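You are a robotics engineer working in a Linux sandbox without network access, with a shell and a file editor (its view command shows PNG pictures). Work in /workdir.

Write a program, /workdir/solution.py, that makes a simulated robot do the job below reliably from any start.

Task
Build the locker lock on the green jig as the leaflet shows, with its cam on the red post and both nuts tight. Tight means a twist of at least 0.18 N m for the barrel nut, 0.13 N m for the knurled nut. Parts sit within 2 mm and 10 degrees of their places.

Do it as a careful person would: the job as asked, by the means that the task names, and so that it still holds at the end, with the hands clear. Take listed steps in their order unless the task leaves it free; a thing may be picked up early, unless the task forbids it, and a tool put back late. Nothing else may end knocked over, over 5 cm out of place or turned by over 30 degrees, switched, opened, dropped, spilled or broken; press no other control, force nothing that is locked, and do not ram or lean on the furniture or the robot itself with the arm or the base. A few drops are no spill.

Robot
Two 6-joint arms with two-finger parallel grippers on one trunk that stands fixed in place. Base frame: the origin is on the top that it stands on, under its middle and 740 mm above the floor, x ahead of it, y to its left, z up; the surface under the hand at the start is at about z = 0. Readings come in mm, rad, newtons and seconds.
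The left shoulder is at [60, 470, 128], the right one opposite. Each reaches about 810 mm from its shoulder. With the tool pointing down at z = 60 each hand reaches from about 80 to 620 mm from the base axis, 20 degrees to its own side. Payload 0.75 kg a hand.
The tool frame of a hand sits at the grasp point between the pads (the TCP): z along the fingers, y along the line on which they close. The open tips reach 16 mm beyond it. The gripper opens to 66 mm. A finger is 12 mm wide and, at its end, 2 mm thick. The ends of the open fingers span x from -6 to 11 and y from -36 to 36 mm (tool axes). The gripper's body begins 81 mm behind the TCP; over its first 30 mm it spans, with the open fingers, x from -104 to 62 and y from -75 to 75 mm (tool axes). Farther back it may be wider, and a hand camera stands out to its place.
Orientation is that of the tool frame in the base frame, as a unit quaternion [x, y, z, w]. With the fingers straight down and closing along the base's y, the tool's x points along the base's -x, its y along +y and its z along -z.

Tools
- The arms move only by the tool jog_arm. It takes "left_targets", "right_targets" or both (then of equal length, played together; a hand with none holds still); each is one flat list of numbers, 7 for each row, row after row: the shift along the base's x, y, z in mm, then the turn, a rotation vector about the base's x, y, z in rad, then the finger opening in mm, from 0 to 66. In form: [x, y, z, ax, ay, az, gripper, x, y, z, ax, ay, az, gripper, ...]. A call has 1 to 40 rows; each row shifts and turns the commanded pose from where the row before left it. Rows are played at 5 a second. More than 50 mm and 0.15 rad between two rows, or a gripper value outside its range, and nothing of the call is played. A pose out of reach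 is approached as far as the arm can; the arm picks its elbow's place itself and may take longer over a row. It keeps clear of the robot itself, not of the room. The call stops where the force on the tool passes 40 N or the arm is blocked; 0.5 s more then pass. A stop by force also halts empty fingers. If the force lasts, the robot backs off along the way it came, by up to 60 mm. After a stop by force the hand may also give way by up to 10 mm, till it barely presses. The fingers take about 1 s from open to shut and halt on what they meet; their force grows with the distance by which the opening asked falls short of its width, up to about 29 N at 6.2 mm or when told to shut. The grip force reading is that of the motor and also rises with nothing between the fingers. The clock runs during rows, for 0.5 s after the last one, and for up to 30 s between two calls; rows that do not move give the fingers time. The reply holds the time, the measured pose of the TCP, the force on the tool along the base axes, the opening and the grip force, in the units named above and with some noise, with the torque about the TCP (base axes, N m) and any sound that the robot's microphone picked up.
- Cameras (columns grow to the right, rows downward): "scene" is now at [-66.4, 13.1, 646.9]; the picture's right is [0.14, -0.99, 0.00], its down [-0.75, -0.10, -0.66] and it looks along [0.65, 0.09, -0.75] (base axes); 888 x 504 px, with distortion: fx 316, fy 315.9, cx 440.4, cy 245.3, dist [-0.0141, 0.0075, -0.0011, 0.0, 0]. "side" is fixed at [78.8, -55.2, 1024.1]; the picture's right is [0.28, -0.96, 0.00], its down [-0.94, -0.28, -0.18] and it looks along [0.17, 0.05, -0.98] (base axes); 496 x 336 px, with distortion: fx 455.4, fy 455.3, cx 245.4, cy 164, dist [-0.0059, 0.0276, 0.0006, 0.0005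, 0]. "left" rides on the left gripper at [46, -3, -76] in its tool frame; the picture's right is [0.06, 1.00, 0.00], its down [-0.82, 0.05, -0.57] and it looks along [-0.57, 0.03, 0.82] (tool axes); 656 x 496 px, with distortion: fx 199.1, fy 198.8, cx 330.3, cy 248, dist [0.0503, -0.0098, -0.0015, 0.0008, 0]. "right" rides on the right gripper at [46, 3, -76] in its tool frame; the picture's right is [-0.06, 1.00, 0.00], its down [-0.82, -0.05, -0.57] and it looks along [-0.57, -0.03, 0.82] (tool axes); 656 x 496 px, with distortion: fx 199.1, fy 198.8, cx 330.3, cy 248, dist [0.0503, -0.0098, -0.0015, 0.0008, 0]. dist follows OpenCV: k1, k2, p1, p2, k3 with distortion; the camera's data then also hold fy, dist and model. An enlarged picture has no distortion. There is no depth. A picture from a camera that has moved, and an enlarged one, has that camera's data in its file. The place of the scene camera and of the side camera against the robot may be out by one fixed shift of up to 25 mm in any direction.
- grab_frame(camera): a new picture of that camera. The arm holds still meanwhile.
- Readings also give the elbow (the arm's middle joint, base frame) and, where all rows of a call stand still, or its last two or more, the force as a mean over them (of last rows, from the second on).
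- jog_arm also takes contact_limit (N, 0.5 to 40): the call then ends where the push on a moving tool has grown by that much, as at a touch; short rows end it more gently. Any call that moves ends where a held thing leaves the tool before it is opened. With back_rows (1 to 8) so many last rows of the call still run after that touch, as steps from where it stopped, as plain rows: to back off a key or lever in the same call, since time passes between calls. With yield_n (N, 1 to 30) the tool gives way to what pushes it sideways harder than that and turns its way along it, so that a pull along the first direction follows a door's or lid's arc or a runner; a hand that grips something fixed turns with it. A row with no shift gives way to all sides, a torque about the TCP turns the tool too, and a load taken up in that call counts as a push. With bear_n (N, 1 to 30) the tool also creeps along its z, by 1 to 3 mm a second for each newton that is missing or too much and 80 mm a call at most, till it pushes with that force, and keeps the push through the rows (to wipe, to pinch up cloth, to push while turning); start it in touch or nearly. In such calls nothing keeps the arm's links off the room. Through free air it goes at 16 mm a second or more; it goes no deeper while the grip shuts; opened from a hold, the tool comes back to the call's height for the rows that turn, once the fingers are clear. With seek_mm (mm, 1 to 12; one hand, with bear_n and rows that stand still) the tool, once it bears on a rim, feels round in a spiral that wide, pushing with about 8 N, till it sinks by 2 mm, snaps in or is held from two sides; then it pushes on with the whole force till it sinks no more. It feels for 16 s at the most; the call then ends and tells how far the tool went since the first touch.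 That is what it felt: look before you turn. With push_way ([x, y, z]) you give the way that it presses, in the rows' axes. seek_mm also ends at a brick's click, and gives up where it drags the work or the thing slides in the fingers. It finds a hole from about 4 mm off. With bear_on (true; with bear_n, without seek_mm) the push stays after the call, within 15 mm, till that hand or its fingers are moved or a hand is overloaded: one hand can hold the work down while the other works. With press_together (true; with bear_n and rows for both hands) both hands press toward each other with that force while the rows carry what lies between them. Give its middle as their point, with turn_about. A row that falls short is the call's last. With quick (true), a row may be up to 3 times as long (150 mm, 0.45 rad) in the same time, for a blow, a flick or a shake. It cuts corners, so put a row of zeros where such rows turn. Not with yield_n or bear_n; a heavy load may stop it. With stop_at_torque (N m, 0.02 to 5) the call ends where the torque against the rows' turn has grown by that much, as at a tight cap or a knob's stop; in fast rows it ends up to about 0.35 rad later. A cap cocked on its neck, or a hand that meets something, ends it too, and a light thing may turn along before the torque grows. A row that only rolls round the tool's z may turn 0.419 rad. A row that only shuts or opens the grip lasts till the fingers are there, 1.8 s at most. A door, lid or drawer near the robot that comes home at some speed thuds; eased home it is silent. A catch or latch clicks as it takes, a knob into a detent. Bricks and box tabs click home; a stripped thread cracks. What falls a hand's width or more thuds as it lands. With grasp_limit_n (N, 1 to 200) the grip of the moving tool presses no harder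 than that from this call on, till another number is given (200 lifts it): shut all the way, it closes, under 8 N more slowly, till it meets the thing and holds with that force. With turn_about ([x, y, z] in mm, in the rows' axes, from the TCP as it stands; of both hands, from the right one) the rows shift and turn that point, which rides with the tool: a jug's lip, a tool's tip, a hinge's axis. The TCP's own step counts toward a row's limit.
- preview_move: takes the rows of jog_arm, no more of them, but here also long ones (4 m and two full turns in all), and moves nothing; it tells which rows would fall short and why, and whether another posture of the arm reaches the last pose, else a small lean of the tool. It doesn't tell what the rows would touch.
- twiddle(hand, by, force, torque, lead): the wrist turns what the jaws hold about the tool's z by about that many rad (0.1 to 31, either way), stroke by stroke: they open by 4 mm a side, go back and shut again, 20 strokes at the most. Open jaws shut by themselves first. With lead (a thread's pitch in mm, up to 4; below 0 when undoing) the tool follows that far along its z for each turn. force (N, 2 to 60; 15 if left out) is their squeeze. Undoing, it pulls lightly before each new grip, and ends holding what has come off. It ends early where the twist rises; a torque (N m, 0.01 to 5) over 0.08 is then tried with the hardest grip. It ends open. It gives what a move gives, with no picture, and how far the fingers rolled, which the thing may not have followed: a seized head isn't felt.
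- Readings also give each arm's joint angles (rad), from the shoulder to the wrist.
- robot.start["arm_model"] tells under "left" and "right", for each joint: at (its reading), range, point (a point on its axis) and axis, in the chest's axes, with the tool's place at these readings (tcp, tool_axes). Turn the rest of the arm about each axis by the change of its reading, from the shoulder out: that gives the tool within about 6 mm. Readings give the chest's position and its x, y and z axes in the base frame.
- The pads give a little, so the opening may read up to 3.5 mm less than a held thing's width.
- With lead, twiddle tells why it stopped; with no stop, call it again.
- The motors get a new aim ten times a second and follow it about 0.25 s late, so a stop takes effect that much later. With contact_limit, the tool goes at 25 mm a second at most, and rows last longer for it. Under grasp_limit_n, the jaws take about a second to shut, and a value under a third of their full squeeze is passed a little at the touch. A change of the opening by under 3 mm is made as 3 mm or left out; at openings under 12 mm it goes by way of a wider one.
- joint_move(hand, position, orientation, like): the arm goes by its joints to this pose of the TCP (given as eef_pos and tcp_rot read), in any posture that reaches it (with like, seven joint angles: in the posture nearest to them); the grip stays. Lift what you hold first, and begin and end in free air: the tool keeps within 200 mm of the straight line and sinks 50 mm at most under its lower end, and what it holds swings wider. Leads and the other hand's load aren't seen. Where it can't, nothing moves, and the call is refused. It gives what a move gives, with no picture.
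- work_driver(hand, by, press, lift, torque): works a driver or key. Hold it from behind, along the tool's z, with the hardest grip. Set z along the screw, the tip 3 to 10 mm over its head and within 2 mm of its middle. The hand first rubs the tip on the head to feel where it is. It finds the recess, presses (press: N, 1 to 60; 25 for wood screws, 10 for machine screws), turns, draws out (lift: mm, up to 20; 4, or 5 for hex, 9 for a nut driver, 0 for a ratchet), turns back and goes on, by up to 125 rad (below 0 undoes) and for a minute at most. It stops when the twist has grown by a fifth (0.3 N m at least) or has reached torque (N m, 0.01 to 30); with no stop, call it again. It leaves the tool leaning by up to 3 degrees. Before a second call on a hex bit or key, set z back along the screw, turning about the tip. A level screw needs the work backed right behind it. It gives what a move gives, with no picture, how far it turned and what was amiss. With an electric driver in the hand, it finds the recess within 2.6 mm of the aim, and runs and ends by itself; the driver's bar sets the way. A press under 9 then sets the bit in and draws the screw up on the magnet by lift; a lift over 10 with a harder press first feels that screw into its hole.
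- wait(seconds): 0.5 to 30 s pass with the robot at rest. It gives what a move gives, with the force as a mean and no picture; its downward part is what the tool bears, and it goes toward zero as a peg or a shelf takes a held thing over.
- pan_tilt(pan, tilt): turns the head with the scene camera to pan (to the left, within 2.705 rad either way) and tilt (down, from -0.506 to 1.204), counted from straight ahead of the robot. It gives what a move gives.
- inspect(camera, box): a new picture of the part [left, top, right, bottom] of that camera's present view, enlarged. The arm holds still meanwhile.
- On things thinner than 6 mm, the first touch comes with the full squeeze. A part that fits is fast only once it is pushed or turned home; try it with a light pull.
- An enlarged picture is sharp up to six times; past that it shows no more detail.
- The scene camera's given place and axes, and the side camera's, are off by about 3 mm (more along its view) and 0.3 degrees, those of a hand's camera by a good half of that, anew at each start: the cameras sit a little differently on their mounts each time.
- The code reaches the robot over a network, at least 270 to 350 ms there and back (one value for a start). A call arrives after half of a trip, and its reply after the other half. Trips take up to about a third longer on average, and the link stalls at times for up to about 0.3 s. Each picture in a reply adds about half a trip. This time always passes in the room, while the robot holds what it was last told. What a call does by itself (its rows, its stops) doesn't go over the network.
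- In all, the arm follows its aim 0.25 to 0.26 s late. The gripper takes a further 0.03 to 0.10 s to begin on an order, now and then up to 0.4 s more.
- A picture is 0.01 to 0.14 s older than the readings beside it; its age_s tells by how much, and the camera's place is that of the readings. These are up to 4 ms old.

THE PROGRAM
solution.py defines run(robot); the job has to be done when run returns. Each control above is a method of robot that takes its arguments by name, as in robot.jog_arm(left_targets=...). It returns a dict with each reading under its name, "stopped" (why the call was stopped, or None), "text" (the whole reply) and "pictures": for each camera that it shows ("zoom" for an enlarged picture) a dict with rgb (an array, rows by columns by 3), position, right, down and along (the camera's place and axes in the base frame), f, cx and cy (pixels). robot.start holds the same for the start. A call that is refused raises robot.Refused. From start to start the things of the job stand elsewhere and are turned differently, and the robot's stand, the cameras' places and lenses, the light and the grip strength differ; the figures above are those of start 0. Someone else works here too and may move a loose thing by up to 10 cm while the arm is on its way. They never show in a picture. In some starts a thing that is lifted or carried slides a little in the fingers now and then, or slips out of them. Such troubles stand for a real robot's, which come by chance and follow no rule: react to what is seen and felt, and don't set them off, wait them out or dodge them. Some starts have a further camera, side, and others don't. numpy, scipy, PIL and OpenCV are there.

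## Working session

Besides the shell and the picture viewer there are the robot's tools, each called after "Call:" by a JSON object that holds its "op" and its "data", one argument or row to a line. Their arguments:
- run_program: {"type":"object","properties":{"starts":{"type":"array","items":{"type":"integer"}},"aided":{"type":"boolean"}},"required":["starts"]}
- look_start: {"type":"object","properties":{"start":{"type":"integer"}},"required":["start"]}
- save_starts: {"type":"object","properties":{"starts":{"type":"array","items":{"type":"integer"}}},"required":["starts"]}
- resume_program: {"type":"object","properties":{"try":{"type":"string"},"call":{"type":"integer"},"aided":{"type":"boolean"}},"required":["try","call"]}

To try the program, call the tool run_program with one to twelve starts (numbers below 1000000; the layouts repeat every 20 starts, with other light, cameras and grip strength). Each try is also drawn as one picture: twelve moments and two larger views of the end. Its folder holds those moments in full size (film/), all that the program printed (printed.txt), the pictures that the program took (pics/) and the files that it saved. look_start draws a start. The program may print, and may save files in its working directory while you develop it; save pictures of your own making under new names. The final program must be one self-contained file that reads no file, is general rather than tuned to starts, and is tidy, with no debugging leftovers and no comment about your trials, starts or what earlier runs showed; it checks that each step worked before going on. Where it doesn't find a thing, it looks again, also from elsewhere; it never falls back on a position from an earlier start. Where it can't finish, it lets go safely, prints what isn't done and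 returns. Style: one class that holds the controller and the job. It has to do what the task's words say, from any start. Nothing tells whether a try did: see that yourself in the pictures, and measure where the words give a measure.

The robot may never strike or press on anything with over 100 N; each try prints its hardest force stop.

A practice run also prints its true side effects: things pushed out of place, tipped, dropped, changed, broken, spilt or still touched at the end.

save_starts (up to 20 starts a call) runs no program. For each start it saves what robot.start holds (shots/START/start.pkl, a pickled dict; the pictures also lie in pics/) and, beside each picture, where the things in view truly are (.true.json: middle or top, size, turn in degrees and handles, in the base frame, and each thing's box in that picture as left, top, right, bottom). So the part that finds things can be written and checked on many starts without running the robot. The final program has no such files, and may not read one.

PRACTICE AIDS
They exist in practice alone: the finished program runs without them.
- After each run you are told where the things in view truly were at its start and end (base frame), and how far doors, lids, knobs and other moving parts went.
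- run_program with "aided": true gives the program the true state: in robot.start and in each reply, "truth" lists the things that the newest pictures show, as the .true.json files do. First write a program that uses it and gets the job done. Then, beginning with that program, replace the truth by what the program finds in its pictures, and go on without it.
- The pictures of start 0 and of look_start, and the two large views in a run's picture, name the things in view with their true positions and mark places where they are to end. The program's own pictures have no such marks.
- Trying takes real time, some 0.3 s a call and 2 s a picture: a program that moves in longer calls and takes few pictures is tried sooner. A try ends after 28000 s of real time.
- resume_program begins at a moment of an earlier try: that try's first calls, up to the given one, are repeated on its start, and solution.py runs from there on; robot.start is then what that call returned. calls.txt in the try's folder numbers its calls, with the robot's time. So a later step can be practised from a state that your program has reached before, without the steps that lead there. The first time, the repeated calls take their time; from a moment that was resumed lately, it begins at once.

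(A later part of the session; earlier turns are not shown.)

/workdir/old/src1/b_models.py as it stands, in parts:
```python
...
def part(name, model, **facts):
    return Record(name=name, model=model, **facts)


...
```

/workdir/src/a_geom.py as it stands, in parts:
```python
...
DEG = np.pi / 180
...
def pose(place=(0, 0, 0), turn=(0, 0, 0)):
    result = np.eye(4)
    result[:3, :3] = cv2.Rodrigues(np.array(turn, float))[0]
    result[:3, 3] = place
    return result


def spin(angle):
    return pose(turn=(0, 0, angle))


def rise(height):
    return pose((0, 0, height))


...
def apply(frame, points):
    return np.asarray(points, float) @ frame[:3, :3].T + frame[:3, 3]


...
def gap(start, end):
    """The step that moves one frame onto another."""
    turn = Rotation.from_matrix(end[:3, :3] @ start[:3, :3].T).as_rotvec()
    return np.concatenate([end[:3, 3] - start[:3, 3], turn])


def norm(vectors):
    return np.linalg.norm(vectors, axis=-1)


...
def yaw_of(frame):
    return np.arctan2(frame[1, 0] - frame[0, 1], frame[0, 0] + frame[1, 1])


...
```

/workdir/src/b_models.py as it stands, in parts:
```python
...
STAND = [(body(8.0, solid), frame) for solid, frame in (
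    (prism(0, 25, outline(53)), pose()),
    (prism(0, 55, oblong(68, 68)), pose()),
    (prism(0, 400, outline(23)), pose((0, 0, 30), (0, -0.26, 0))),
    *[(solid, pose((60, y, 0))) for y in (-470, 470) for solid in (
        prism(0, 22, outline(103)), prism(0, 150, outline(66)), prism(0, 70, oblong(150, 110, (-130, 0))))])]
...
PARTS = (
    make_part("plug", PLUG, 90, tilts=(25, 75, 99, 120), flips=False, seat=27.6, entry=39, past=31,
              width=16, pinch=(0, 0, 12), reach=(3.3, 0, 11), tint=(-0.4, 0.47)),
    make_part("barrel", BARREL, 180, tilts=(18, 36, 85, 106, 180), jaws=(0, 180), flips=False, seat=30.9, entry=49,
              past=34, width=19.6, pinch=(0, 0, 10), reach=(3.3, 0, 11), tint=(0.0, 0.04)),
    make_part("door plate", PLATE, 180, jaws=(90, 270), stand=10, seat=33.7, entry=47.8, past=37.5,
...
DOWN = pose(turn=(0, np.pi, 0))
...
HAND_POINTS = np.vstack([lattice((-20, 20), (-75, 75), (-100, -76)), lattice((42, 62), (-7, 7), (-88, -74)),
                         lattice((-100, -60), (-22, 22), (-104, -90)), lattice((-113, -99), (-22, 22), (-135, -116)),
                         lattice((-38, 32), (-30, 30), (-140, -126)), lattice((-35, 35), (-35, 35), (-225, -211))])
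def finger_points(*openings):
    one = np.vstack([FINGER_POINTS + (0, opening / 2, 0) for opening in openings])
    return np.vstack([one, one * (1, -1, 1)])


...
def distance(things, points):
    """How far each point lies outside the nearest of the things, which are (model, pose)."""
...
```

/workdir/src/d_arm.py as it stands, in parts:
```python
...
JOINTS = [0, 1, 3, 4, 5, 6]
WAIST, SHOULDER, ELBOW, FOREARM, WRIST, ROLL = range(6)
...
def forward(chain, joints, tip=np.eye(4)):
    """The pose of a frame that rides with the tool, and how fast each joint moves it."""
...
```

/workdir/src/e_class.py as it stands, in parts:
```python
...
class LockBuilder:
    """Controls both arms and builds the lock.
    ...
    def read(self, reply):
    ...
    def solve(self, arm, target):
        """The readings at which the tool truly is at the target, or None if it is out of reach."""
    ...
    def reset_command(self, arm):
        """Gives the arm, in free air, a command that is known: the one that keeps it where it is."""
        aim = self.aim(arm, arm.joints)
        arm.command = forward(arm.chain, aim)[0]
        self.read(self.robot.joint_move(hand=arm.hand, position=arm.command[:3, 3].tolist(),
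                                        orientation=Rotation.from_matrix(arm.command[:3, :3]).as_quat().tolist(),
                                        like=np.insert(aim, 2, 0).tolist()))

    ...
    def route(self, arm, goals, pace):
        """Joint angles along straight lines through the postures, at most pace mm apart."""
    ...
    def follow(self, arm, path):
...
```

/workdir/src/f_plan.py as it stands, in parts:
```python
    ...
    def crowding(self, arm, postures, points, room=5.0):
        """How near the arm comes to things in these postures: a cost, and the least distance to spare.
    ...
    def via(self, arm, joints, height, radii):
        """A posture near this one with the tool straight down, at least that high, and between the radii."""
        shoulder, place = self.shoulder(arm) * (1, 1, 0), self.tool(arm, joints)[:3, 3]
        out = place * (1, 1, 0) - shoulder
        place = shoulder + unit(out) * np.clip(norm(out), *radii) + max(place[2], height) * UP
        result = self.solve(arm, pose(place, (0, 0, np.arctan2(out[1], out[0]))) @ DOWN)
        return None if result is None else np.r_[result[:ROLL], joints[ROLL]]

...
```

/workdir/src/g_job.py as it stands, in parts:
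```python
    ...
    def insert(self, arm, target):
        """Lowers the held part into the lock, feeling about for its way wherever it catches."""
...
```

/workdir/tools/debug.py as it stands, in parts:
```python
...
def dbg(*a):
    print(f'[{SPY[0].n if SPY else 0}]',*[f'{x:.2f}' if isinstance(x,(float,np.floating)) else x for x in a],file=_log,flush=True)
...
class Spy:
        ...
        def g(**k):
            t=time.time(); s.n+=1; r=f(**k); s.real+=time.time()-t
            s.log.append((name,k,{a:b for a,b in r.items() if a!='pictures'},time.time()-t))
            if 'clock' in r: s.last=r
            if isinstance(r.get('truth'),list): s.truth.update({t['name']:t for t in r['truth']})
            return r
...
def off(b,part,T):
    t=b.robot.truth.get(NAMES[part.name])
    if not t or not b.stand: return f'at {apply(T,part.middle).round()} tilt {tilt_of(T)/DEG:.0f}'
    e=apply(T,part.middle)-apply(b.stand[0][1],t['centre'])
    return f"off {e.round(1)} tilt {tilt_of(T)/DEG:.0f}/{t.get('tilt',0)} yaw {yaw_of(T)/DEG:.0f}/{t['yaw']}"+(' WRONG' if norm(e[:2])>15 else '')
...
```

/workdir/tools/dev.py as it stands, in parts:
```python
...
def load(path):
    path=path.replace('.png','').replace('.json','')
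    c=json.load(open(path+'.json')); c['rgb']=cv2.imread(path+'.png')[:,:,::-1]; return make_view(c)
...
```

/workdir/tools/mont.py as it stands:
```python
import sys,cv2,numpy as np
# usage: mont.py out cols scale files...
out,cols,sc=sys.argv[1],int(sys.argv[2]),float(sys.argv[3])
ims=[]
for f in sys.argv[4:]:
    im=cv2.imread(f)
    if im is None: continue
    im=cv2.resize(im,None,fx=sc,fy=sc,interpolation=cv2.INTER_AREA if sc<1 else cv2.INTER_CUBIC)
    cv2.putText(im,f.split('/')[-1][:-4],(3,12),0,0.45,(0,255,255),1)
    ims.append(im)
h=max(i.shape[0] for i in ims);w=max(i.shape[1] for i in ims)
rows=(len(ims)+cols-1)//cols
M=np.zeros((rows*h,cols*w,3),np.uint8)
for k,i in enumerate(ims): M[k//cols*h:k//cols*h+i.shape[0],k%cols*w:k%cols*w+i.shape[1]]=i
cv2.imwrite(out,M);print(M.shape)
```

```bash
cd /workdir; tools/g 021_start3 77 92 a | head -30; echo; tools/g 021_start4 235 241 a | head -20; echo; tools/g 021_start12 95 900 | grep -E "plan|TROUB|SAID|setdown|width|inserted|look|search|RELEASED" | cut -c1-150 | awk 'NR<75'
```

```text
[77] width 14.90 [-0.3 -0.4 0.6 -0.0 -0.4 0.1]
[77] aside [0. 0. 1.]
[78] glide 6 [-0.03 0.0 -1.3 0.0 -0. 0.2] [-0. -1. 2. 0. -1. -0.]
[79] again plug 0.59 [32.1 115.2 46.0] yaw -36.3 lean [7.9 -56.] [0.1 -0.2 0.1 -1.5 7.2 0.9]
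[79] setdown 12.98 [-132.5 197.0 24.3] yaw 120.0 lean [22. -38.] part [-133.8 199.0 3.7] yaw 167.7 lean [-9.9 18.]
[79] travel left 1 0.00 13.93
[80] glide 27 [0.59 -1.8 0.8 -0.4 -0.2 0.1] [-0. -1. 3. 0. -1. -0.]
[81] glide 4 [1.68 -1.6 0.0 -0.6 -0.3 -0.2] [0. -1. 3. 1. -0. -0.]
[82] sink [4. 10. 0. 0. 6. 14.] [0.43 0.1 4.7 0.5 -0.6 0.] 2.70
[83] sink [2. 5. 0. 0. -5. 0.] [0.35 -0.1 2.3 0.4 -0.7 0.0] 3.60
[84] sink [1. 6. 0. 0. -3. 0.] [0.36 -0.5 0.4 0.3 -0.7 0.0] 5.20
[86] glide 3 [0.11 -0. -0.0 0.0 -0.2 -0.1] [-0. -1. 3. 1. -0. -0.]
[87] again plug 0.29 [-134.8 202.7 -2.4] yaw 71.8 lean [-0.1 -0.2] [-1.6 4.0 -5.6 22.9 -6.7 -94.5]
[88] glide 4 [0.48 -0.3 -0.0 -0.1 -0.1 0.0] [-0. -1. 3. 1. 0. -0.]
[88] travel left 1 0.00 26.85
[89] glide 37 [-0.87 0.7 -2.1 0.1 0.3 -0.1] [-0. -1. 3. 1. 0. -0.]
[90] leaflet 0.73 [194.0 -54.9 -18.6] yaw -4.0 lean [-49.8 3.7]

[236] glide 2 [0.3 0.04 0.3 0.1 -0.3 -0.3] [-0. -1. 4. 0. 3. 1.]
[237] again barrel 0.72 [199.7 359.4 -0.8] yaw 91.4 lean [0.1 0.3] [-0.0 0.8 -4.7 -20.9 -1.9 2.3]
[238] glide 4 [-1.41 -0.9 0.2 0.4 -0.2 -0.3] [-1. -1. 3. 0. 4. 1.]
[238] plan barrel left 0.90 open 33.6 pitch 0.0 tool [199.6 362.8 20.1] yaw 91.4 lean [0.1 0.3]
[238] travel left 6 9.91 -4.91
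[238] TROUBLE the left arm has no clear way
[240] glide 6 [-0.51 0.6 1.3 0.2 -0.0 -0.1] [-1. -0. 3. 1. 3. 0.]
[241] Traceback (most recent call last):
[241] calls 241 real 484 in robot 325

[102] inserted plug [0.36 0.2 28.0] yaw 89.7 lean [0.5 -0.3]
[105] RELEASED plug [-0.27 0.3 27.3] yaw 89.9 lean [0.2 0.] off [2.4 0.3 -0.1] tilt 0/0 yaw 90/90.0
[106] plan barrel left 3.81 open 33.6 pitch 0.0 tool [53.1 301.3 26.5] yaw -96.2 lean [12.4 22.]
[109] look barrel 0.70 like 0.6 rest -1.6 [46.3 297.9 4.8] yaw -102.2 lean [12.4 22.6] [-2.4 1.6 -1.5] off [1.4 1. -1.6] tilt 27/27 yaw -102/-13.0
[109] plan barrel left 4.69 open 33.6 pitch 0.0 tool [50.3 303.3 25.] yaw -102.2 lean [12.4 22.6]
[110] SAID left hand out of reach, approached as far as the arm can: row 3 (row 3: the arm would meet the robot's body; short by 9.0 mm and 0.0 rad)
[110] TROUBLE the left arm did not get there: out of reach
[132] plan barrel left 4.75 open 33.6 pitch 0.0 tool [53.7 307.4 23.7] yaw 81.1 lean [12.4 22.1]
[134] look barrel 0.64 like 0.8 rest -1.7 [46. 297.8 4.6] yaw 78.1 lean [12.7 22.2] [-2.8 1.5 -1.6] off [1.1 0.8 -1.8] tilt 27/27 yaw 78/-13.0
[134] plan barrel left 4.99 open 33.6 pitch 0.0 tool [51.1 308.9 22.0] yaw 78.1 lean [12.7 22.2]
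[135] SAID left hand out of reach, approached as far as the arm can: row 1 (row 1: the arm would meet the robot's body; short by 7.0 mm and 0.035 rad)
[135] TROUBLE the left arm did not get there: out of reach
[157] plan barrel left 8.74 open 33.6 pitch 28.0 tool [51.6 296.0 26.0] yaw -102.5 lean [7.4 -4.7]
[159] look barrel 0.76 like 0.9 rest -0.8 [47.5 297.5 5.5] yaw -101.5 lean [12.3 22.4] [-1.2 1.2 -0.8] off [2.6 0.6 -0.9] tilt 26/27 yaw -101/-13.0
[159] plan barrel left 8.11 open 33.6 pitch 28.0 tool [50.2 297.4 25.2] yaw -103.4 lean [6.8 -4.2]
[165] width 18.60 [-0.0 0.0 0.3 -0.9 -0.8 0.1]
[195] inserted barrel [-0.4 1. 30.89] yaw 0.2 lean [-0. -0.6]
[198] RELEASED barrel [-0.43 0.6 30.6] yaw -1.1 lean [0.2 -0.1] off [2.2 0.6 -0.9] tilt 0/0 yaw -1/89.0
[199] plan door plate left 1.40 open 58 pitch 0.0 tool [-43.9 238.3 33.8] yaw -118.6 lean [0.1 0.1]
[201] look door plate 0.86 like 0.9 rest 9.9 [-43.5 241.3 19.9] yaw 151.3 lean [-0. 0.] [-1.1 0.1 -0.1] off [3.4 0.5 0.2] tilt 0/0 yaw 151/-119.0
[201] plan door plate left 1.20 open 58 pitch 0.0 tool [-45.1 238.4 33.6] yaw -118.7 lean [-0. 0.]
[211] width 43.20 [-1.7 1.2 -0.9 -0.8 -0.8 0.4]
[212] SAID stopped in row 8 (left hand): the held thing left the tool; the commanded pose is now the measured one
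[212] TROUBLE the left arm did not get there: stopped in row 8 (left hand): the held thing left the tool; the commanded pose is now the measured one
[231] plan door plate left 3.23 open 58 pitch 0.0 tool [-40.9 245.9 33.7] yaw 61.7 lean [0. 0.1]
[234] look door plate 0.87 like 0.9 rest 9.9 [-43.5 242.6 20.1] yaw 151.6 lean [0.1 0.2] [-1.0 -0.3 0.0] off [3.4 -0.2 0.4] tilt 0/0 yaw 152/-118.0
[234] plan door plate left 1.77 open 58 pitch 0.0 tool [-41.9 245.5 33.8] yaw 61.6 lean [0.1 0.2]
[241] width 43.20 [-0.4 0.6 -1.2 0.6 0.6 -0.1]
[267] inserted door plate [-0.31 -0.4 34.3] yaw 0.4 lean [0.1 0.]
[270] RELEASED door plate [-0.02 -0.3 34.1] yaw 0.4 lean [-0. -0.] off [2.6 -0.4 0.4] tilt 0/0 yaw 0/90.0
[271] plan large washer right 0.52 open 46 pitch 0.0 tool [-15.3 -119.9 33.] yaw 90.0 lean [-0. 0.]
[274] look large washer 0.77 like 0.8 rest 8.7 [-15.8 -123.3 18.7] yaw 0.0 lean [-0. -0.] [-0.4 -0.1 -0.2] off [2.2 -0.4 -0.3] tilt 0/0 yaw 0/-97.0
[274] plan large washer right 0.01 open 46 pitch 0.0 tool [-15.8 -120.0 32.7] yaw 90.0 lean [-0. -0.]
[284] width 30.70 [-0.3 -0.2 -0.6 0.2 0.1 -0.3]
[312] inserted large washer [0.04 0.6 38.9] yaw 0.0 lean [0.3 -0.2]
[315] RELEASED large washer [0.07 0.4 35.9] yaw 0.0 lean [0.1 -0.2] off [2.7 -0.6 -1.] tilt 0/0 yaw 0/-98.0
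[316] plan barrel nut right 1.98 open 41 pitch 0.0 tool [-119.2 -206.0 17.5] yaw 93.2 lean [0. 0.]
[318] look barrel nut 0.19 like 0.0 rest -17.1 [-118.7 -201.7 -3.4] yaw -3.6 lean [57.2 -2.3] [0.5 4.3 -3.4] off [48. 71.9 -7.4] tilt 88/0 yaw -4/-56.
[318] TROUBLE the barrel nut is not where it was
[335] plan barrel nut right 2.48 open 41 pitch 0.0 tool [-161.5 -273.2 17.5] yaw 94.1 lean [0. 0.1]
[337] look barrel nut 0.90 like 0.9 rest 1.1 [-162.5 -272.5 1.2] yaw 4.1 lean [0.1 -0.1] [-0.9 0.7 1.1] off [0.7 1.2 0.7] tilt 0/0 yaw 4/-56.0
[337] plan barrel nut right 0.00 open 41 pitch 0.0 tool [-162.4 -272.5 18.7] yaw 94.1 lean [0.1 -0.1]
[347] width 25.80 [6.5 -2.5 3.1 0.0 0.7 0.3]
[349] setdown 2.61 [141.2 -266.8 19.6] yaw 30.0 lean [-0.7 -0.4] part [136.8 -269.2 0.0] yaw -60.4 lean [-0. 0.1]
[357] plan barrel nut right 7.90 open 41 pitch 0.0 tool [141.2 -264.6 16.4] yaw 90.8 lean [0. 0.1]
[359] look barrel nut 0.90 like 0.9 rest -0.8 [141.7 -264.7 -0.8] yaw 0.7 lean [0.1 -0.] [0.5 -0.1 0.2] off [1. -1.6 -1.4] tilt 0/0 yaw 1/-119.0
[359] plan barrel nut right 6.11 open 41 pitch 0.0 tool [141.7 -264.7 16.6] yaw 90.7 lean [0.1 -0.]
[367] width 26.10 [-1.2 -0.1 -0.9 0.9 -1.0 0.0]
[392] inserted barrel nut [0.3 1.11 46.6] yaw 120.5 lean [0.1 -0.]
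[427] SAID stopped in row 35 (right hand): the torque grew by the amount asked; the commanded pose is now the measured one
[443] RELEASED barrel nut [0.86 -0.0 38.6] yaw 92.9 lean [-0.3 0.3] off [3.5 -0.1 0.2] tilt 0/0 yaw 93/-27.0
[444] plan drive washer right 0.03 open 35 pitch 0.0 tool [-21.4 -174.4 33.] yaw 83.1 lean [0. -0.]
[446] look drive washer 0.80 like 0.6 rest 9.3 [-22.4 -177.3 19.3] yaw -6.8 lean [-0. -0.] [-0.6 0.3 0.3] off [1.2 0.7 0.4] tilt 0/0 yaw -7/-97.0
[446] plan drive washer right 0.00 open 35 pitch 0.0 tool [-22.0 -174.0 33.3] yaw 83.2 lean [-0. -0.]
[454] width 19.70 [-0.3 -0.1 -1.1 -0.0 -1.3 0.0]
[481] inserted drive washer [0.47 0.4 51.3] yaw -1.6 lean [-0.3 -0.1]
[501] inserted drive washer [0.6 -0.09 51.0] yaw -1.4 lean [0.1 0.]
[521] inserted drive washer [0. -0.31 51.5] yaw -1.0 lean [0.1 0.5]
[521] TROUBLE the drive washer does not go on
[523] setdown 17.07 [137.1 -268.9 17.4] yaw 60.0 lean [-6.6 -11.5] part [136.9 -269.0 4.5] yaw -30.4 lean [-7. -12.]
[531] plan drive washer right 94.25 open 35 pitch 0.0 tool [138.8 -265.3 12.3] yaw 59.1 lean [0. 0.]
[533] look drive washer 0.87 like 0.9 rest -1.5 [137.2 -268.3 -1.5] yaw 59.2 lean [-0. -0.] [0.1 -0.2 0.2] off [0.5 -1.2 -1.5] tilt 0/0 yaw 59/-121.0
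[533] plan drive washer right 86.03 open 35 pitch 0.0 tool [138.9 -265.5 12.5] yaw 59.2 lean [-0. -0.]
[541] width 19.70 [-0.1 1.8 2.5 0.4 -0.5 0.]
[568] inserted drive washer [0.58 -0.1 48.8] yaw 89.0 lean [-0.5 0.]
[571] RELEASED drive washer [0.71 -0.4 47.8] yaw 89.4 lean [0. -0.] off [2.3 -0.5 -1.1] tilt 0/0 yaw 89/-90.0
[572] plan cam right 0.61 open 33.1 pitch 0.0 tool [-21.6 -233.0 33.2] yaw 173.2 lean [0.1 -0.1]
[574] look cam 0.93 like 0.9 rest 9.2 [-32.8 -231.9 19.3] yaw -6.9 lean [0. -0.] [-0.4 -0.2 0.1] off [1.1 0.3 -0.1] tilt 0/0 yaw -7/-97.0
[574] plan cam right 0.00 open 33.1 pitch 0.0 tool [-22.1 -233.2 33.4] yaw 173.1 lean [0. -0.]
[580] width 17.70 [1.0 -1.2 -2.0 0.7 -0.0 -0.0]
[601] inserted cam [-0.07 -0.4 50.9] yaw -0.3 lean [0.4 -0.]
[604] RELEASED cam [0.44 -0.4 50.7] yaw -0.3 lean [0.4 0.2] off [2.7 -0.8 0.2] tilt 0/0 yaw -0/-90.0
[605] plan knurled nut right 5.23 open 35.8 pitch 15.0 tool [-42.5 -370.3 18.0] yaw 90.0 lean [0.1 14.7]
[607] look knurled nut 0.73 like 0.9 rest -1.6 [-43.0 -373.6 -1.6] yaw 0.0 lean [0. -0.] [-0.5 0.1 -1.6] off [0.6 0.5 -2.2] tilt 0/0 yaw 0/-86.0
```

```bash
cd /workdir; tools/g 021_start12 337 348 a | cut -c1-130; echo;  tools/g 021_start12 456 481 a | cut -c1-130; echo; tools/g 021_start12 605 800 | grep -E "plan|TROUB|SAID|setdown|width|inserted|search|RELEASED" | cut -c1-130 | head -44
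```

```text
[337] look barrel nut 0.90 like 0.9 rest 1.1 [-162.5 -272.5 1.2] yaw 4.1 lean [0.1 -0.1] [-0.9 0.7 1.1] off [0.7 1.2 0.7] tilt 0/0
[337] plan barrel nut right 0.00 open 41 pitch 0.0 tool [-162.4 -272.5 18.7] yaw 94.1 lean [0.1 -0.1]
[338] glide 4 [-1.56 4.7 0.2 -0. -0.3 0.2] [-3. 6. -9. 1. 7. -1.]
[339] again barrel nut 0.91 [-162.7 -272.7 0.7] yaw 4.1 lean [0.1 -0.1] [-0.2 -0.1 -0.4 0.0 0.0 -0.0]
[340] steer [3. 4. 30. 0. -37. 0.] [-3. 13. -20. 0. 9. 0.] [-1.37 4.5 0.9 -0.0 -0.3 0.2]
[341] steer [2. -13. 19. 0. -10. 0.] [-3. 0. -12. 0. 1. -0.] [-1.34 4.6 2.6 0.6 0.0 0.2]
[342] steer [3. 10. 0. 0. 19. 0.] [-1. 6. -2. 2. 5. -3.] [0.38 -0.6 -1.0 -1.2 -0.8 0.4]
[343] sink [0. -8. 18. 0. -37. 0.] [-1.92 4.7 5.3 0.7 0.0 0.3] -1.60
[344] sink [0. 11. 0. 0. 20. 0.] [0.04 -0.3 1.4 -1.3 -0.8 0.4] 0.40
[345] sink [0. -10. 19. 0. -36. 0.] [-2.53 4.8 2.3 0.5 0.0 0.4] -3.50
[346] sink [-1. -3. 16. 0. -4. 0.] [-2.54 4.8 2.4 0.6 0.0 0.4] -2.70
[347] width 25.80 [6.5 -2.5 3.1 0.0 0.7 0.3]
[347] aside [0. 0. 1.]
[348] glide 6 [-0.41 0.6 3.8 0.1 0.1 -0.1] [-2. 5. -7. 1. 4. -1.]

[456] again drive washer 0.77 [-23.2 -177.7 57.0] yaw -6.7 lean [0.5 0.1] [-0.1 -0.0 0.2 -0.2 0.6 0.2]
[456] travel right 3 0.01 11.04
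[457] glide 11 [0.18 1.1 -0.5 0.1 -0.1 0.1] [0. -1. 3. -0. -1. 2.]
[458] lock 0.71 [0.2 0.1 27.5] yaw 89.1 lean [0.2 -0.]
[459] glide 2 [-1.39 1.4 -1.8 0.1 0.1 0.1] [-0. -2. 4. -1. -0. 2.]
[460] again drive washer 0.79 [-1.1 1.5 66.2] yaw -1.1 lean [-0. 0.2] [-0.0 -0.0 0.0 -0.4 -0.1 -0.4]
[461] steer [-3. -8. 18. 0. -14. 0.] [3. 4. -2. -2. -2. 3.] [-0.82 0.8 -1.3 0.0 -0.2 -0.4]
[462] steer [-2. -3. 0. 0. 4. -9.] [2. 1. 1. -1. -0. 2.] [-0.86 -0.3 -1.1 -0.2 -0.2 -0.0]
[463] steer [-2. -2. 0. 0. -1. 0.] [1. 2. -8. -2. 5. 5.] [0.02 0.9 1.2 -0.0 -0.3 -0.3]
[464] sink [0. 4. 0. 0. 3. 0.] [-0.59 -0.1 10.0 -0.3 -0.2 -0.3] 2.10
[465] sink [-1. 6. 0. 0. -3. 0.] [0. -0.24 6.6 -0.6 -0.2 -0.4] -3.10
[466] sink [0. -7. 19. 0. -23. 0.] [0.31 0.0 4. 0.0 -0.3 -0.4] 1.10
[467] sink [1. 4. 0. 0. 0. 0.] [-0.62 -0.3 2.2 -0.0 -0.2 -0.3] 0.20
[468] sink [-1. 4. 0. 0. -3. 0.] [-0.54 0.4 0.5 -0. -0.2 -0.5] 3.00
[469] sink [-1. 2. 0. 0. 1. -11.] [0.01 0.1 0.2 -0.0 -0.2 -0.0] 0.30
[470] steer [0. 2. 0. 0. 0. 0.] [-1. 1. -0. -0. 1. -0.] [0.29 -0.3 -0.1 -0.3 -0.2 -0.0]
[471] sink [1. 4. 0. 0. -3. 0.] [0.1 -0.78 4.5 -0.6 -0.2 -0.0] -1.80
[472] sink [0. 4. 0. 0. -5. 0.] [0.38 -0.5 3.2 -0.7 -0.1 -0.0] 1.10
[473] sink [1. -7. 18. 0. -24. 0.] [0.4 0.62 3.3 -0.1 -0.2 -0.0] 2.20
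[474] sink [1. 6. 0. 0. 0. 0.] [0.26 0.4 3.2 -0.1 -0.1 -0.0] 1.10
[475] wiggle 0.50 [0.3 0.3 3.1 -0.2 -0.1 -0.1] 4.40
[476] sink [1. 4. 0. 0. 0. 0.] [0.33 0.2 3.2 -0.2 -0.0 -0.2] 1.00
[477] sink [1. 6. 0. 0. 0. 0.] [0.23 0.2 3.2 -0.2 -0.0 -0.1] 3.70
[478] wiggle 0.90 [0.2 0.2 3.1 -0.3 -0.0 -0.5] 5.30
[479] sink [0. 4. 0. 0. 0. -9.] [0.18 0.2 3.1 -0.2 0.0 -0.2] 5.80
[480] sink [0. 6. 0. 0. 0. 0.] [0.19 0.2 3.1 -0.2 0.0 -0.2] 6.50
[481] again drive washer 0.80 [0.4 0.4 51.3] yaw -1.6 lean [-0.3 -0.1] [0.0 0.0 -0.1 0.4 -0.4 -0.5]
[481] inserted drive washer [0.47 0.4 51.3] yaw -1.6 lean [-0.3 -0.1]

[605] plan knurled nut right 5.23 open 35.8 pitch 15.0 tool [-42.5 -370.3 18.0] yaw 90.0 lean [0.1 14.7]
[607] plan knurled nut right 7.43 open 35.8 pitch 15.0 tool [-43.0 -370.1 16.4] yaw 90.0 lean [0. 14.8]
[614] width 20.90 [-0.1 -0.6 -0.2 0.1 -0.6 0.1]
[616] setdown 2.30 [136.9 -308.7 17.2] yaw 90.0 lean [0. 15.8] part [136.8 -312.3 0.0] yaw -0.1 lean [0.3 -0.]
[626] plan knurled nut right 8.94 open 35.8 pitch 15.0 tool [137.2 -309.1 15.7] yaw 75.0 lean [4.3 14.]
[628] plan knurled nut right 10.05 open 35.8 pitch 15.0 tool [137.3 -309.3 15.5] yaw 75.0 lean [3.8 14.3]
[636] width 20.90 [-0.1 -0.0 -0.2 0.6 -0.5 0.4]
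[638] setdown 0.86 [136.9 -308.4 17.1] yaw 90.0 lean [0. 15.5] part [136.8 -312.3 0.0] yaw 14.7 lean [-0.1 -0.]
[650] plan knurled nut right 10.11 open 35.8 pitch 15.0 tool [139.9 -310.2 15.5] yaw 29.8 lean [12.7 7.2]
[652] plan knurled nut right 9.48 open 35.8 pitch 15.0 tool [140.0 -310.4 15.6] yaw 30.0 lean [12.9 7.4]
[662] width 20.90 [-1.3 0.7 -1.3 -0.5 -0.7 0.0]
[664] setdown 1.49 [138.5 -311.4 16.8] yaw 30.0 lean [13.4 7.8] part [136.8 -312.2 0.1] yaw -0.2 lean [0.3 -0.4]
[673] plan knurled nut right 13.16 open 35.8 pitch 15.0 tool [137.0 -309.6 15.0] yaw 104.8 lean [-3.9 14.2]
[675] plan knurled nut right 9.13 open 35.8 pitch 15.0 tool [137.4 -309.4 15.6] yaw 105.0 lean [-3.8 14.3]
[680] width 20.60 [-0.0 -0.1 -0.1 1.2 -0.5 0.4]
[682] setdown 0.36 [136.9 -308.5 17.8] yaw 90.0 lean [0. 15.4] part [136.8 -312.3 0.1] yaw -15.1 lean [-0.6 -0.]
[691] TROUBLE there is no good grip on the knurled nut
[694] plan knurled nut right 9.12 open 35.8 pitch 15.0 tool [139.4 -315.6 15.7] yaw -45.0 lean [10.6 -10.9]
[696] plan knurled nut right 10.22 open 35.8 pitch 15.0 tool [139.2 -315.4 15.4] yaw -45.0 lean [10.5 -10.5]
[704] width 20.90 [1.0 -0.6 -0.3 -0.5 0.6 -0.1]
[706] setdown 1.00 [138.7 -315.7 17.1] yaw -60.0 lean [7.1 -12.4] part [136.8 -312.3 0.0] yaw -15.0 lean [0.1 0.1]
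[714] plan knurled nut right 14.45 open 35.8 pitch 15.0 tool [133.3 -311.0 14.9] yaw 135.5 lean [-9.9 11.1]
[716] plan knurled nut right 8.42 open 35.8 pitch 15.0 tool [133.9 -310.7 15.8] yaw 135.0 lean [-10.5 10.5]
[722] width 20.90 [0.0 -0.6 0.5 1.3 -0.2 -0.0]
[724] setdown 0.37 [134.9 -308.9 18.5] yaw 120.0 lean [-7.6 13.2] part [136.8 -312.3 0.0] yaw -14.6 lean [-0.2 -0.1]
[732] plan knurled nut right 10.50 open 35.8 pitch 15.0 tool [137.3 -317.1 15.4] yaw -74.6 lean [4.1 -15.]
[734] plan knurled nut right 10.50 open 35.8 pitch 15.0 tool [136.8 -317.7 15.4] yaw -75.0 lean [3.8 -14.3]
[741] width 20.30 [0.5 -0.7 -0.5 -0.1 0.3 0.0]
[743] setdown 0.69 [138.6 -315.4 17.3] yaw -60.0 lean [7.2 -12.4] part [136.8 -312.3 0.0] yaw 14.9 lean [0.3 0.2]
[752] plan knurled nut right 8.54 open 35.8 pitch 0.0 tool [136.9 -312.8 16.2] yaw 44.6 lean [0.5 0.1]
[754] plan knurled nut right 8.61 open 35.8 pitch 0.0 tool [137.1 -312.6 16.2] yaw 45.0 lean [0.1 0.]
[760] width 20.90 [-0.5 -0.8 -1.5 0.1 -1.1 -0.6]
[762] setdown 1.13 [135.7 -312.9 17.5] yaw 30.0 lean [1.1 0.6] part [136.8 -312.3 0.0] yaw -14.3 lean [-0. 0.]
[770] TROUBLE there is no good grip on the knurled nut
[773] plan knurled nut right 3.87 open 35.8 pitch 0.0 tool [136.0 -313.4 17.0] yaw 16.0 lean [0.7 0.2]
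[775] plan knurled nut right 9.97 open 35.8 pitch 0.0 tool [136.4 -313.1 16.1] yaw 15.0 lean [0.1 0.]
[782] width 20.30 [-0.5 0.3 0. -0.6 -0.7 -0.2]
```

```bash
cd /workdir; python tools/mont.py /tmp/a.png 3 0.7 runs/021_start12/o0481_again.jpg runs/021_start12/o0521_again.jpg runs/021_start9/o0293_look.jpg runs/021_start3/o0087_again.jpg $(ls runs/021_start1/o*look.jpg | sed -n 8p) runs/021_start12/o0203_again.jpg
```

```text
(702, 1377, 3)
```

View /tmp/a.png

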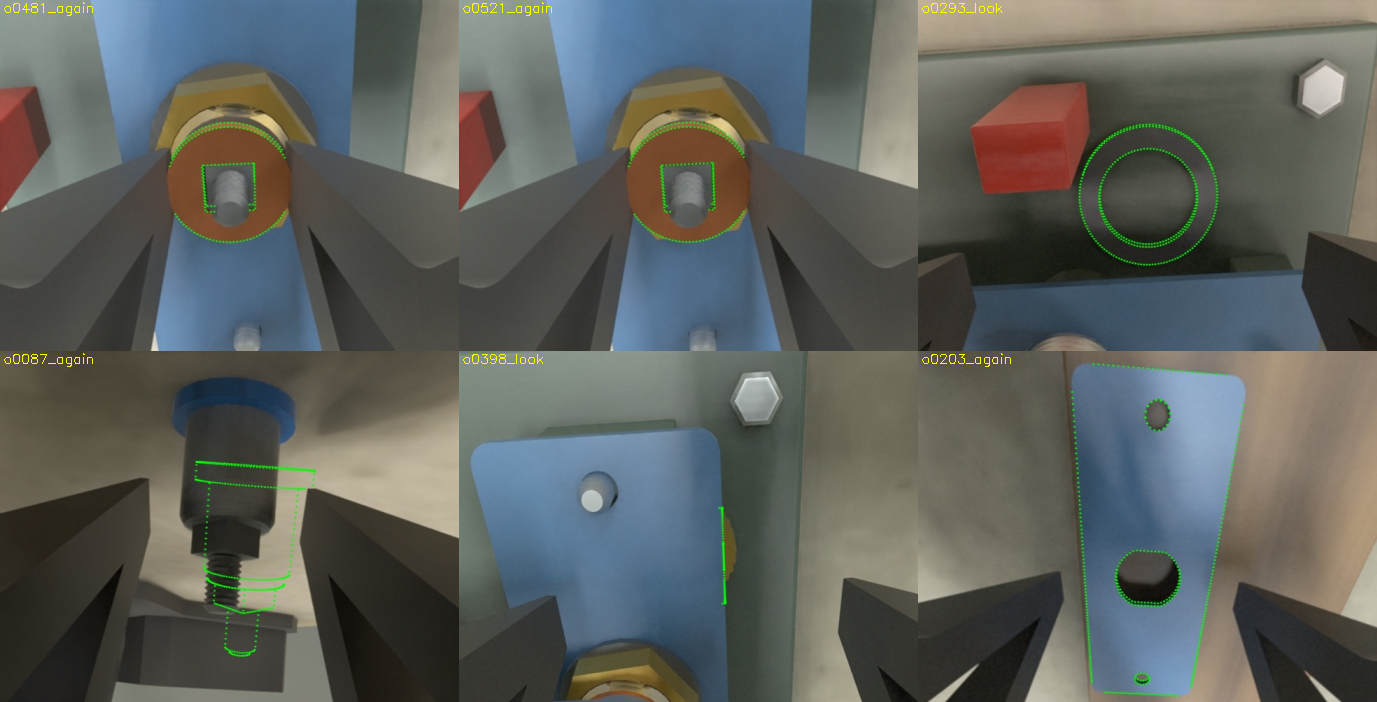

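```bash
cd /workdir; cat > tools/off.py <<'E'
"""offline access to the builder: b=state(run,name); at(b,L,call)"""
import sys,glob,pickle,os
import numpy as np
np.set_printoptions(suppress=True,linewidth=220,precision=2)
_src=''.join(l for f in sorted(glob.glob('/workdir/src/*.py')) for l in open(f) if not l.rstrip().endswith('#D'))
open('/tmp/off_src.py','w').write(_src); exec(compile(_src,'/tmp/off_src.py','exec'),globals())
exec(open('/workdir/exp/common.py').read(),globals())
def log(run): return pickle.load(open(f'/workdir/runs/{run}/log.pkl','rb'))
def at(b,L,i):
    while 'left_eef_pos' not in L[i][2]: i-=1
    b.read(L[i][2])
def show(T): return f"{T[:3,3].round(1)} yaw {yaw_of(T)/DEG:.1f} lean {(T[:2,2]/DEG).round(1)}"
def d6(g): return np.r_[g[:3],g[3:]/DEG].round(2)
E
cat > exp/common.py <<'E'
def restore(robot,path):
    b=LockBuilder.__new__(LockBuilder); vars(b).update(pickle.load(open('/workdir/runs/'+path+'.pkl','rb'))); b.robot=robot
    for a in b.arms:
        if a.part: a.part=[p for p in PARTS if p.name==a.part.name][0]
    b.fitted=[(p.model,T) for p,(_,T) in zip(PARTS,b.fitted)]
    if robot: b.read(robot.start)
    return b
E
cat > /tmp/t.py <<'E'
import sys; sys.path.insert(0,'/workdir/tools')
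from off import *
for run,name,hand,calls in (('021_start12','barrel_nut',1,(338,340,342,345)),('021_start12','barrel',0,(110,135,165,205,210)),('021_start4','barrel',0,(102,130,159,190,225)),('021_start12','knurled_nut',1,(614,))):
    b=restore(None,run+'/'+name); L=log(run); arm=b.arms[hand]
    for i in calls:
        at(b,L,i); T=arm.reading; hp=apply(T,np.vstack([HAND_POINTS,finger_points(arm.width)]))
        sh=arm.chain.points[SHOULDER]; w=apply(T,(0,0,-200))
        print(run[4:],i,arm.joints,show(T@DOWN),'r',norm((T[:3,3]-sh)[:2]).round(),'rw',norm((w-sh)[:2]).round(),'stand',np.array([distance([s],hp).min() for s in STAND]).round().astype(int),'own',round(b.crowding(arm,[arm.joints],[(0,0,-50)])[1]))
print(arm.chain.limits)
E
python /tmp/t.py; tools/g 021_start12 202 211 a | cut -c1-120
```

```text
start12 338 [ 2.   -0.06  2.36  0.01  0.84  0.41] [ -51.2 -228.1   32.1] yaw 90.2 lean [ 0.6 -0.2] r 266.0 rw 265.0 stand [ 97  93  93 104 141 125 489 526 531] own 73
start12 340 [ 2.   -0.05  2.37  0.01  0.81  0.41] [ -51.2 -228.4   25.3] yaw 90.2 lean [ 0.6 -0.2] r 266.0 rw 264.0 stand [ 91  87  93 104 141 124 489 526 531] own 66
start12 342 [ 2.   -0.04  2.38  0.01  0.83  0.41] [ -49.5 -233.6   23.3] yaw 90.3 lean [0.2 1. ] r 261.0 rw 263.0 stand [ 87  85  95 100 137 121 492 529 533] own 65
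start12 345 [ 2.   -0.04  2.38  0.01  0.79  0.41] [ -52.3 -228.    22.8] yaw 90.3 lean [ 1.  -0.8] r 267.0 rw 263.0 stand [ 89  85  94 104 141 124 490 527 532] own 64
start12 110 [ 0.2  -0.43  2.66  0.51  1.12 -1.83] [178.4 356.7  63.9] yaw -100.1 lean [12.7 23.1] r 164.0 rw 166.0 stand [297 264 345 680 717 713  37  15 115] own 10
start12 135 [ 0.17 -0.43  2.66  0.5   1.12  1.33] [182.3 361.9  64.3] yaw 82.2 lean [11.9 23.1] r 163.0 rw 166.0 stand [332 301 364 714 751 750  40  15 118] own 10
start12 165 [ 0.83 -0.24  2.58  0.06  0.96 -0.97] [166.5 338.1  27.5] yaw -101.2 lean [ 8.3 -5. ] r 169.0 rw 202.0 stand [209 178 252 590 627 627  39  50  96] own 44
start12 205 [ 1.49 -0.31  2.59  0.02  0.9  -0.55] [ 71.9 283.2  38. ] yaw -116.2 lean [ 1.  -1.6] r 187.0 rw 193.0 stand [126 134 161 536 573 583  47  69  83] own 54
start12 210 [ 1.49 -0.3   2.6   0.02  0.87 -0.55] [ 71.7 283.2  33.9] yaw -116.0 lean [ 1.  -1.2] r 187.0 rw 192.0 stand [123 135 162 536 573 584  45  68  83] own 57
start4 102 [ 1.79 -0.27  2.6  -0.23  1.18  0.12] [ 73.1 337.3  43.2] yaw -102.6 lean [-15.9 -16.4] r 133.0 rw 195.0 stand [139 155 175 556 593 604  12  29  55] own 24
start4 130 [ 1.   -0.36  2.64  0.23  1.15 -0.23] [ 92.3 342.5  47.2] yaw -62.9 lean [18.4 -6.2] r 132.0 rw 178.0 stand [218 184 261 593 630 633  13  20  68] own 14
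start4 159 [ 2.07  0.11  2.45 -0.34  1.41 -2.85] [ 61.7 335.7  40.5] yaw 66.3 lean [-35.7 -25.9] r 134.0 rw 256.0 stand [149 156 168 568 605 605  15  41  61] own 33
start4 190 [ 1.8  -0.28  2.6  -0.23  1.19  0.12] [ 73.3 337.3  44.9] yaw -103.0 lean [-16.2 -16.3] r 133.0 rw 195.0 stand [139 155 175 556 593 604  13  29  55] own 24
start4 225 [ 1.79  0.13  2.45 -0.24  1.33  0.15] [ 77.9 340.1  23.6] yaw -102.2 lean [-21. -35.] r 131.0 rw 258.0 stand [120 133 151 535 572 582   9  46  60] own 7
start12 614 [ 1.51 -0.22  2.63  0.    1.    0.  ] [  68.5 -329.3   18. ] yaw 86.0 lean [ 1.1 15. ] r 141.0 rw 194.0 stand [139 150 176  25  35  54 551 588 599] own 28
[[-3.05  3.05]
 [-1.82  1.22]
 [ 0.03  3.11]
 [-3.05  3.05]
 [-1.83  2.2 ]
 [-3.05  3.05]]
[202] glide 4 [0.06 -1.4 0.9 0.1 0.1 0.1] [2. -1. 2. 2. 1. 3.]
[203] again door plate 0.84 [-43.8 241.3 19.9] yaw 151.3 lean [0. 0.1] [-0.2 0. -0.0 -0.0 0.0 -0.0]
[204] steer [0. 16. 21. 0. -40. 0.] [-2. 6. -9. -0. 6. -4.] [0.74 -1.6 1.0 0.1 0.1 0.0]
[205] steer [3. 5. 0. 0. 6. 0.] [-0. 3. 2. -1. 2. 6.] [0.03 1.4 -1.0 1.2 0.1 0.1]
[206] steer [0. -6. 0. 0. -5. 0.] [-3. -8. -2. 3. 3. -7.] [0.34 -0.6 1.8 0.2 0.1 0.0]
[207] sink [2. 10. 0. 0. 0. 0.] [-0.29 0.0 3.5 0.8 0.2 0.0] 2.70
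[208] sink [-1. 10. 0. 0. -5. 0.] [-0.68 -0.1 0.8 1.2 0.2 0.0] 3.20
[209] sink [-4. -13. 16. 0. -25. 0.] [0.31 -2.3 2.4 -0.6 0.3 0.4] -1.80
[210] sink [0. 14. 0. 0. 5. 0.] [-0.18 1.4 -1.2 0.9 0.3 0.4] -0.60
[211] width 43.20 [-1.7 1.2 -0.9 -0.8 -0.8 0.4]
[211] aside [0. 0. 1.]
```

```bash
cd /workdir; tools/g 021_start12 270 284 a | grep -E "glide|steer|sink" | cut -c1-110; tools/g 021_start12 316 337 a | grep -E "glide" | cut -c1-110; cat > /tmp/t.py <<'E'
import sys; sys.path.insert(0,'/workdir/tools')
from off import *
import re
# residual of steer steps against posture
rows=[]
for run in ['019_start16','021_start1','021_start3','021_start5','021_start9']:
    L=log(run)
    for l in open(f'runs/{run}/debug.txt'):
        if 'TROUBLE' in l and 'did not get' in l: break
        m=re.match(r'\[(\d+)\]   steer \[(.*?)\] \[(.*?)\]',l)
        if m:
            i=int(m[1]); hand=[k for k in L[i][1] if 'targets' in k][0][:-8]
            rows.append([hand=='left',*np.array(L[i][2][hand+'_joint angles'])[JOINTS],*map(float,m[2].split()),*map(float,m[3].split())])
R=np.array(rows); print(len(R))
for j in range(6):
    c,e=R[:,7+j],R[:,13+j]
    print(j,*[f'{n}: n={k.sum()} mean {e[k].mean():.1f} sd {e[k].std():.1f} |' for n,k in (('neg',c<0),('zero',c==0),('pos',c>0)) if k.sum()])
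E
python /tmp/t.py
```

```text
[271] glide 2 [-0.21 0.7 -2.5 0.0 -0.0 0.0] [1. -2. 3. 1. 1. -1.]
[272] glide 17 [-1.4 -1.47 0.1 -0.3 0.3 -0.5] [0. -2. 3. 1. 1. 0.]
[273] glide 16 [-3.31 -3.6 1.1 -0.2 0. 0.1] [0. -0. 0. -0. -0. 1.]
[275] glide 4 [-2.73 0.1 0.5 0.5 0.0 0.3] [-0. 0. -0. -0. 0. 1.]
[277] steer [-6. 19. 0. 0. -10. 0.] [4. -2. 2. -0. -9. 1.] [-1.43 1.4 0.4 0.5 -0.0 0.2]
[278] steer [-4. 0. 0. 0. 6. 0.] [4. 3. -0. -0. -4. 2.] [-1.33 0.8 -0.6 0.2 -0.0 0.0]
[279] steer [-4. -2. 0. 0. 4. 0.] [-0. -3. 1. 2. -1. 0.] [-0.24 0.0 0.6 0.2 0.1 -0.2]
[280] sink [0. 5. 0. 0. -2. 0.] [-0.16 0.7 3.0 0.3 0.1 -0.2] 1.70
[281] sink [0. 5. 0. 0. 0. 0.] [-0.35 0.7 1.5 0.2 0.1 -0.2] 3.60
[282] sink [-1. 5. 0. 0. 0. 0.] [-0.36 1.1 1.0 0.4 0.1 -0.2] 5.30
[283] sink [-1. 3. 0. 0. 4. 0.] [-0.28 -0.0 -0.4 0.1 0.1 -0.4] 1.90
[316] glide 2 [0.1 -2.38 -1.0 -0.2 -0.1 0.0] [-2. 8. -12. 1. 10. 0.]
[317] glide 17 [-1.07 1.1 1.0 -0.0 0.0 -0.1] [-2. 8. -12. 1. 9. -0.]
[320] glide 6 [0.18 0.6 2. -0.1 -0.0 -0.1] [-2. 8. -11. 1. 8. -1.]
[322] glide 22 [2.73 -0.3 -0.9 -0.3 0.4 0.0] [-3. 7. -10. 1. 8. -1.]
[336] glide 22 [-2.16 3.6 2.6 -0.1 0.1 -0.4] [-2. 6. -10. 1. 7. -1.]
242
0 neg: n=70 mean 2.5 sd 5.7 | zero: n=97 mean -0.1 sd 0.6 | pos: n=75 mean -0.7 sd 1.2 |
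1 neg: n=63 mean 2.1 sd 2.9 | zero: n=50 mean 0.2 sd 1.2 | pos: n=129 mean -1.2 sd 2.7 |
2 neg: n=5 mean 14.6 sd 5.9 | zero: n=214 mean 0.2 sd 2.0 | pos: n=23 mean -5.5 sd 3.9 |
3 neg: n=4 mean 5.8 sd 3.5 | zero: n=234 mean 0.1 sd 1.6 | pos: n=4 mean -1.8 sd 2.5 |
4 neg: n=127 mean -0.2 sd 4.2 | zero: n=28 mean -0.0 sd 2.5 | pos: n=87 mean -0.7 sd 4.5 |
5 neg: n=24 mean -0.2 sd 3.1 | zero: n=207 mean -0.0 sd 1.8 | pos: n=11 mean -0.6 sd 3.3 |
```

```bash
cd /workdir
cat > exp/prev.py <<'E'
def job(robot):
    b=LockBuilder(robot)
    for arm in b.arms:
        b.reset_command(arm)
        goal=b.solve(arm,pose((345,470*arm.side,175))@DOWN)
        b.follow(arm,b.route(arm,np.linspace(b.via(arm,arm.joints,200,(285,285)),goal,5),30))
    arm=b.arms[0]
    for r in (200,160,150,146,142,138,134,130,120):
      for op in (35,):
        T=pose((60,470-r,22),(0.4,0,0))@spin(-np.pi/2)@DOWN
        q=[b.solve(arm,T@rise(-k)) for k in (42,0)]
        if q[0] is None or q[1] is None: dbg(r,'none'); continue
        F=[arm.command]+[forward(arm.chain,j)[0] for j in [*np.linspace(arm.joints,q[0],7)[1:],q[1]]]
        t=time.time(); rep=robot.preview_move(left_targets=[v for a,c in zip(F,F[1:]) for v in (*gap(a,c).tolist(),op)])
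        dbg(r,op,round(time.time()-t,1),list(rep),rep['text'][:500])
E
python tools/build.py exp/prev.py
```

```text
1636 lines
```

Call:
{"op": "run_program", "data": {
  "starts": [0],
  "aided": true
}}

```text
start 0: the program ran to its end; ended at 16 s after 13 calls; force stops 0; side effects: none; picture: runs/022_start0/film.png
truly, at the start (base frame, mm): locker plug middle [173.0, 222.0, 17.0], turned -6.0 degrees; threaded barrel middle [219.0, 237.0, 9.0], turned 173.0 degrees; door plate middle [337.0, 238.0, 21.0], turned -112.0 degrees; large washer middle [277.0, -140.0, 20.0], turned -80.0 degrees; drive washer middle [287.0, -194.0, 20.0], turned -80.0 degrees; locking cam middle [315.0, -245.0, 21.0], turned -80.0 degrees; barrel nut middle [420.0, -125.0, 4.0], turned -144.0 degrees; knurled nut middle [421.0, -323.0, 5.0], turned -96.0 degrees; washer board middle [312.0, -190.0, 10.0], turned -80.0 degrees; leaflet middle [594.0, -98.0, 133.0], turned -82.0 degrees; locker parts board middle [363.0, 228.0, 10.0], turned -112.0 degrees
truly, at the end (base frame, mm): locker plug middle [173.0, 222.0, 17.0], turned -6.0 degrees; threaded barrel middle [219.0, 237.0, 9.0], turned 173.0 degrees; door plate middle [337.0, 238.0, 21.0], turned -112.0 degrees; large washer middle [277.0, -140.0, 20.0], turned -80.0 degrees; drive washer middle [287.0, -194.0, 20.0], turned -80.0 degrees; locking cam middle [315.0, -245.0, 21.0], turned -80.0 degrees; barrel nut middle [420.0, -125.0, 4.0], turned -144.0 degrees; knurled nut middle [421.0, -323.0, 5.0], turned -96.0 degrees; locker parts board middle [363.0, 228.0, 10.0], turned -112.0 degrees; washer board middle [312.0, -190.0, 10.0], turned -80.0 degrees; sealed carton middle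 [670.0, 424.0, 98.0], turned -99.0 degrees; sealed carton middle [670.0, -460.0, 33.0], turned -86.0 degrees; sealed carton middle [670.0, 430.0, 33.0], turned -94.0 degrees
```

```bash
cd /workdir; cut -c1-520 $(tools/last)/debug.txt
```

```text
[2]   glide 21 [ 1.09  0.61  0.11 -0.01 -0.23 -0.24] [ 0. -0.  0. -0.  0.  1.]
[4]   glide 22 [ 0.59 -0.31  0.72 -0.37 -0.22  0.11] [-0.  0.  0.  1.  0. -0.]
[5] 200 35 0.50 ['stopped', 'text', 'every row is in reach', 'truth', 'pictures'] every row is in reach
[6] 160 35 0.20 ['stopped', 'text', 'every row is in reach', 'truth', 'pictures'] every row is in reach
[7] 150 35 0.30 ['stopped', 'text', 'every row is in reach', 'truth', 'pictures'] every row is in reach
[8] 146 35 0.30 ['stopped', 'text', 'every row is in reach', 'truth', 'pictures'] every row is in reach
[9] 142 35 0.20 ['stopped', 'text', 'every row is in reach', 'truth', 'pictures'] every row is in reach
[10] 138 35 0.20 ['stopped', 'text', 'every row is in reach', 'truth', 'pictures'] every row is in reach
[11] 134 35 0.20 ['stopped', 'text', 'every row is in reach', 'truth', 'pictures'] every row is in reach
[12] 130 35 0.30 ['stopped', 'text', 'every row is in reach', 'truth', 'pictures'] every row is in reach
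[13] 120 35 0.20 ['stopped', 'text', 'every row is in reach', 'truth', 'pictures'] every row is in reach
[13] calls 13 real 8 in robot 8
```

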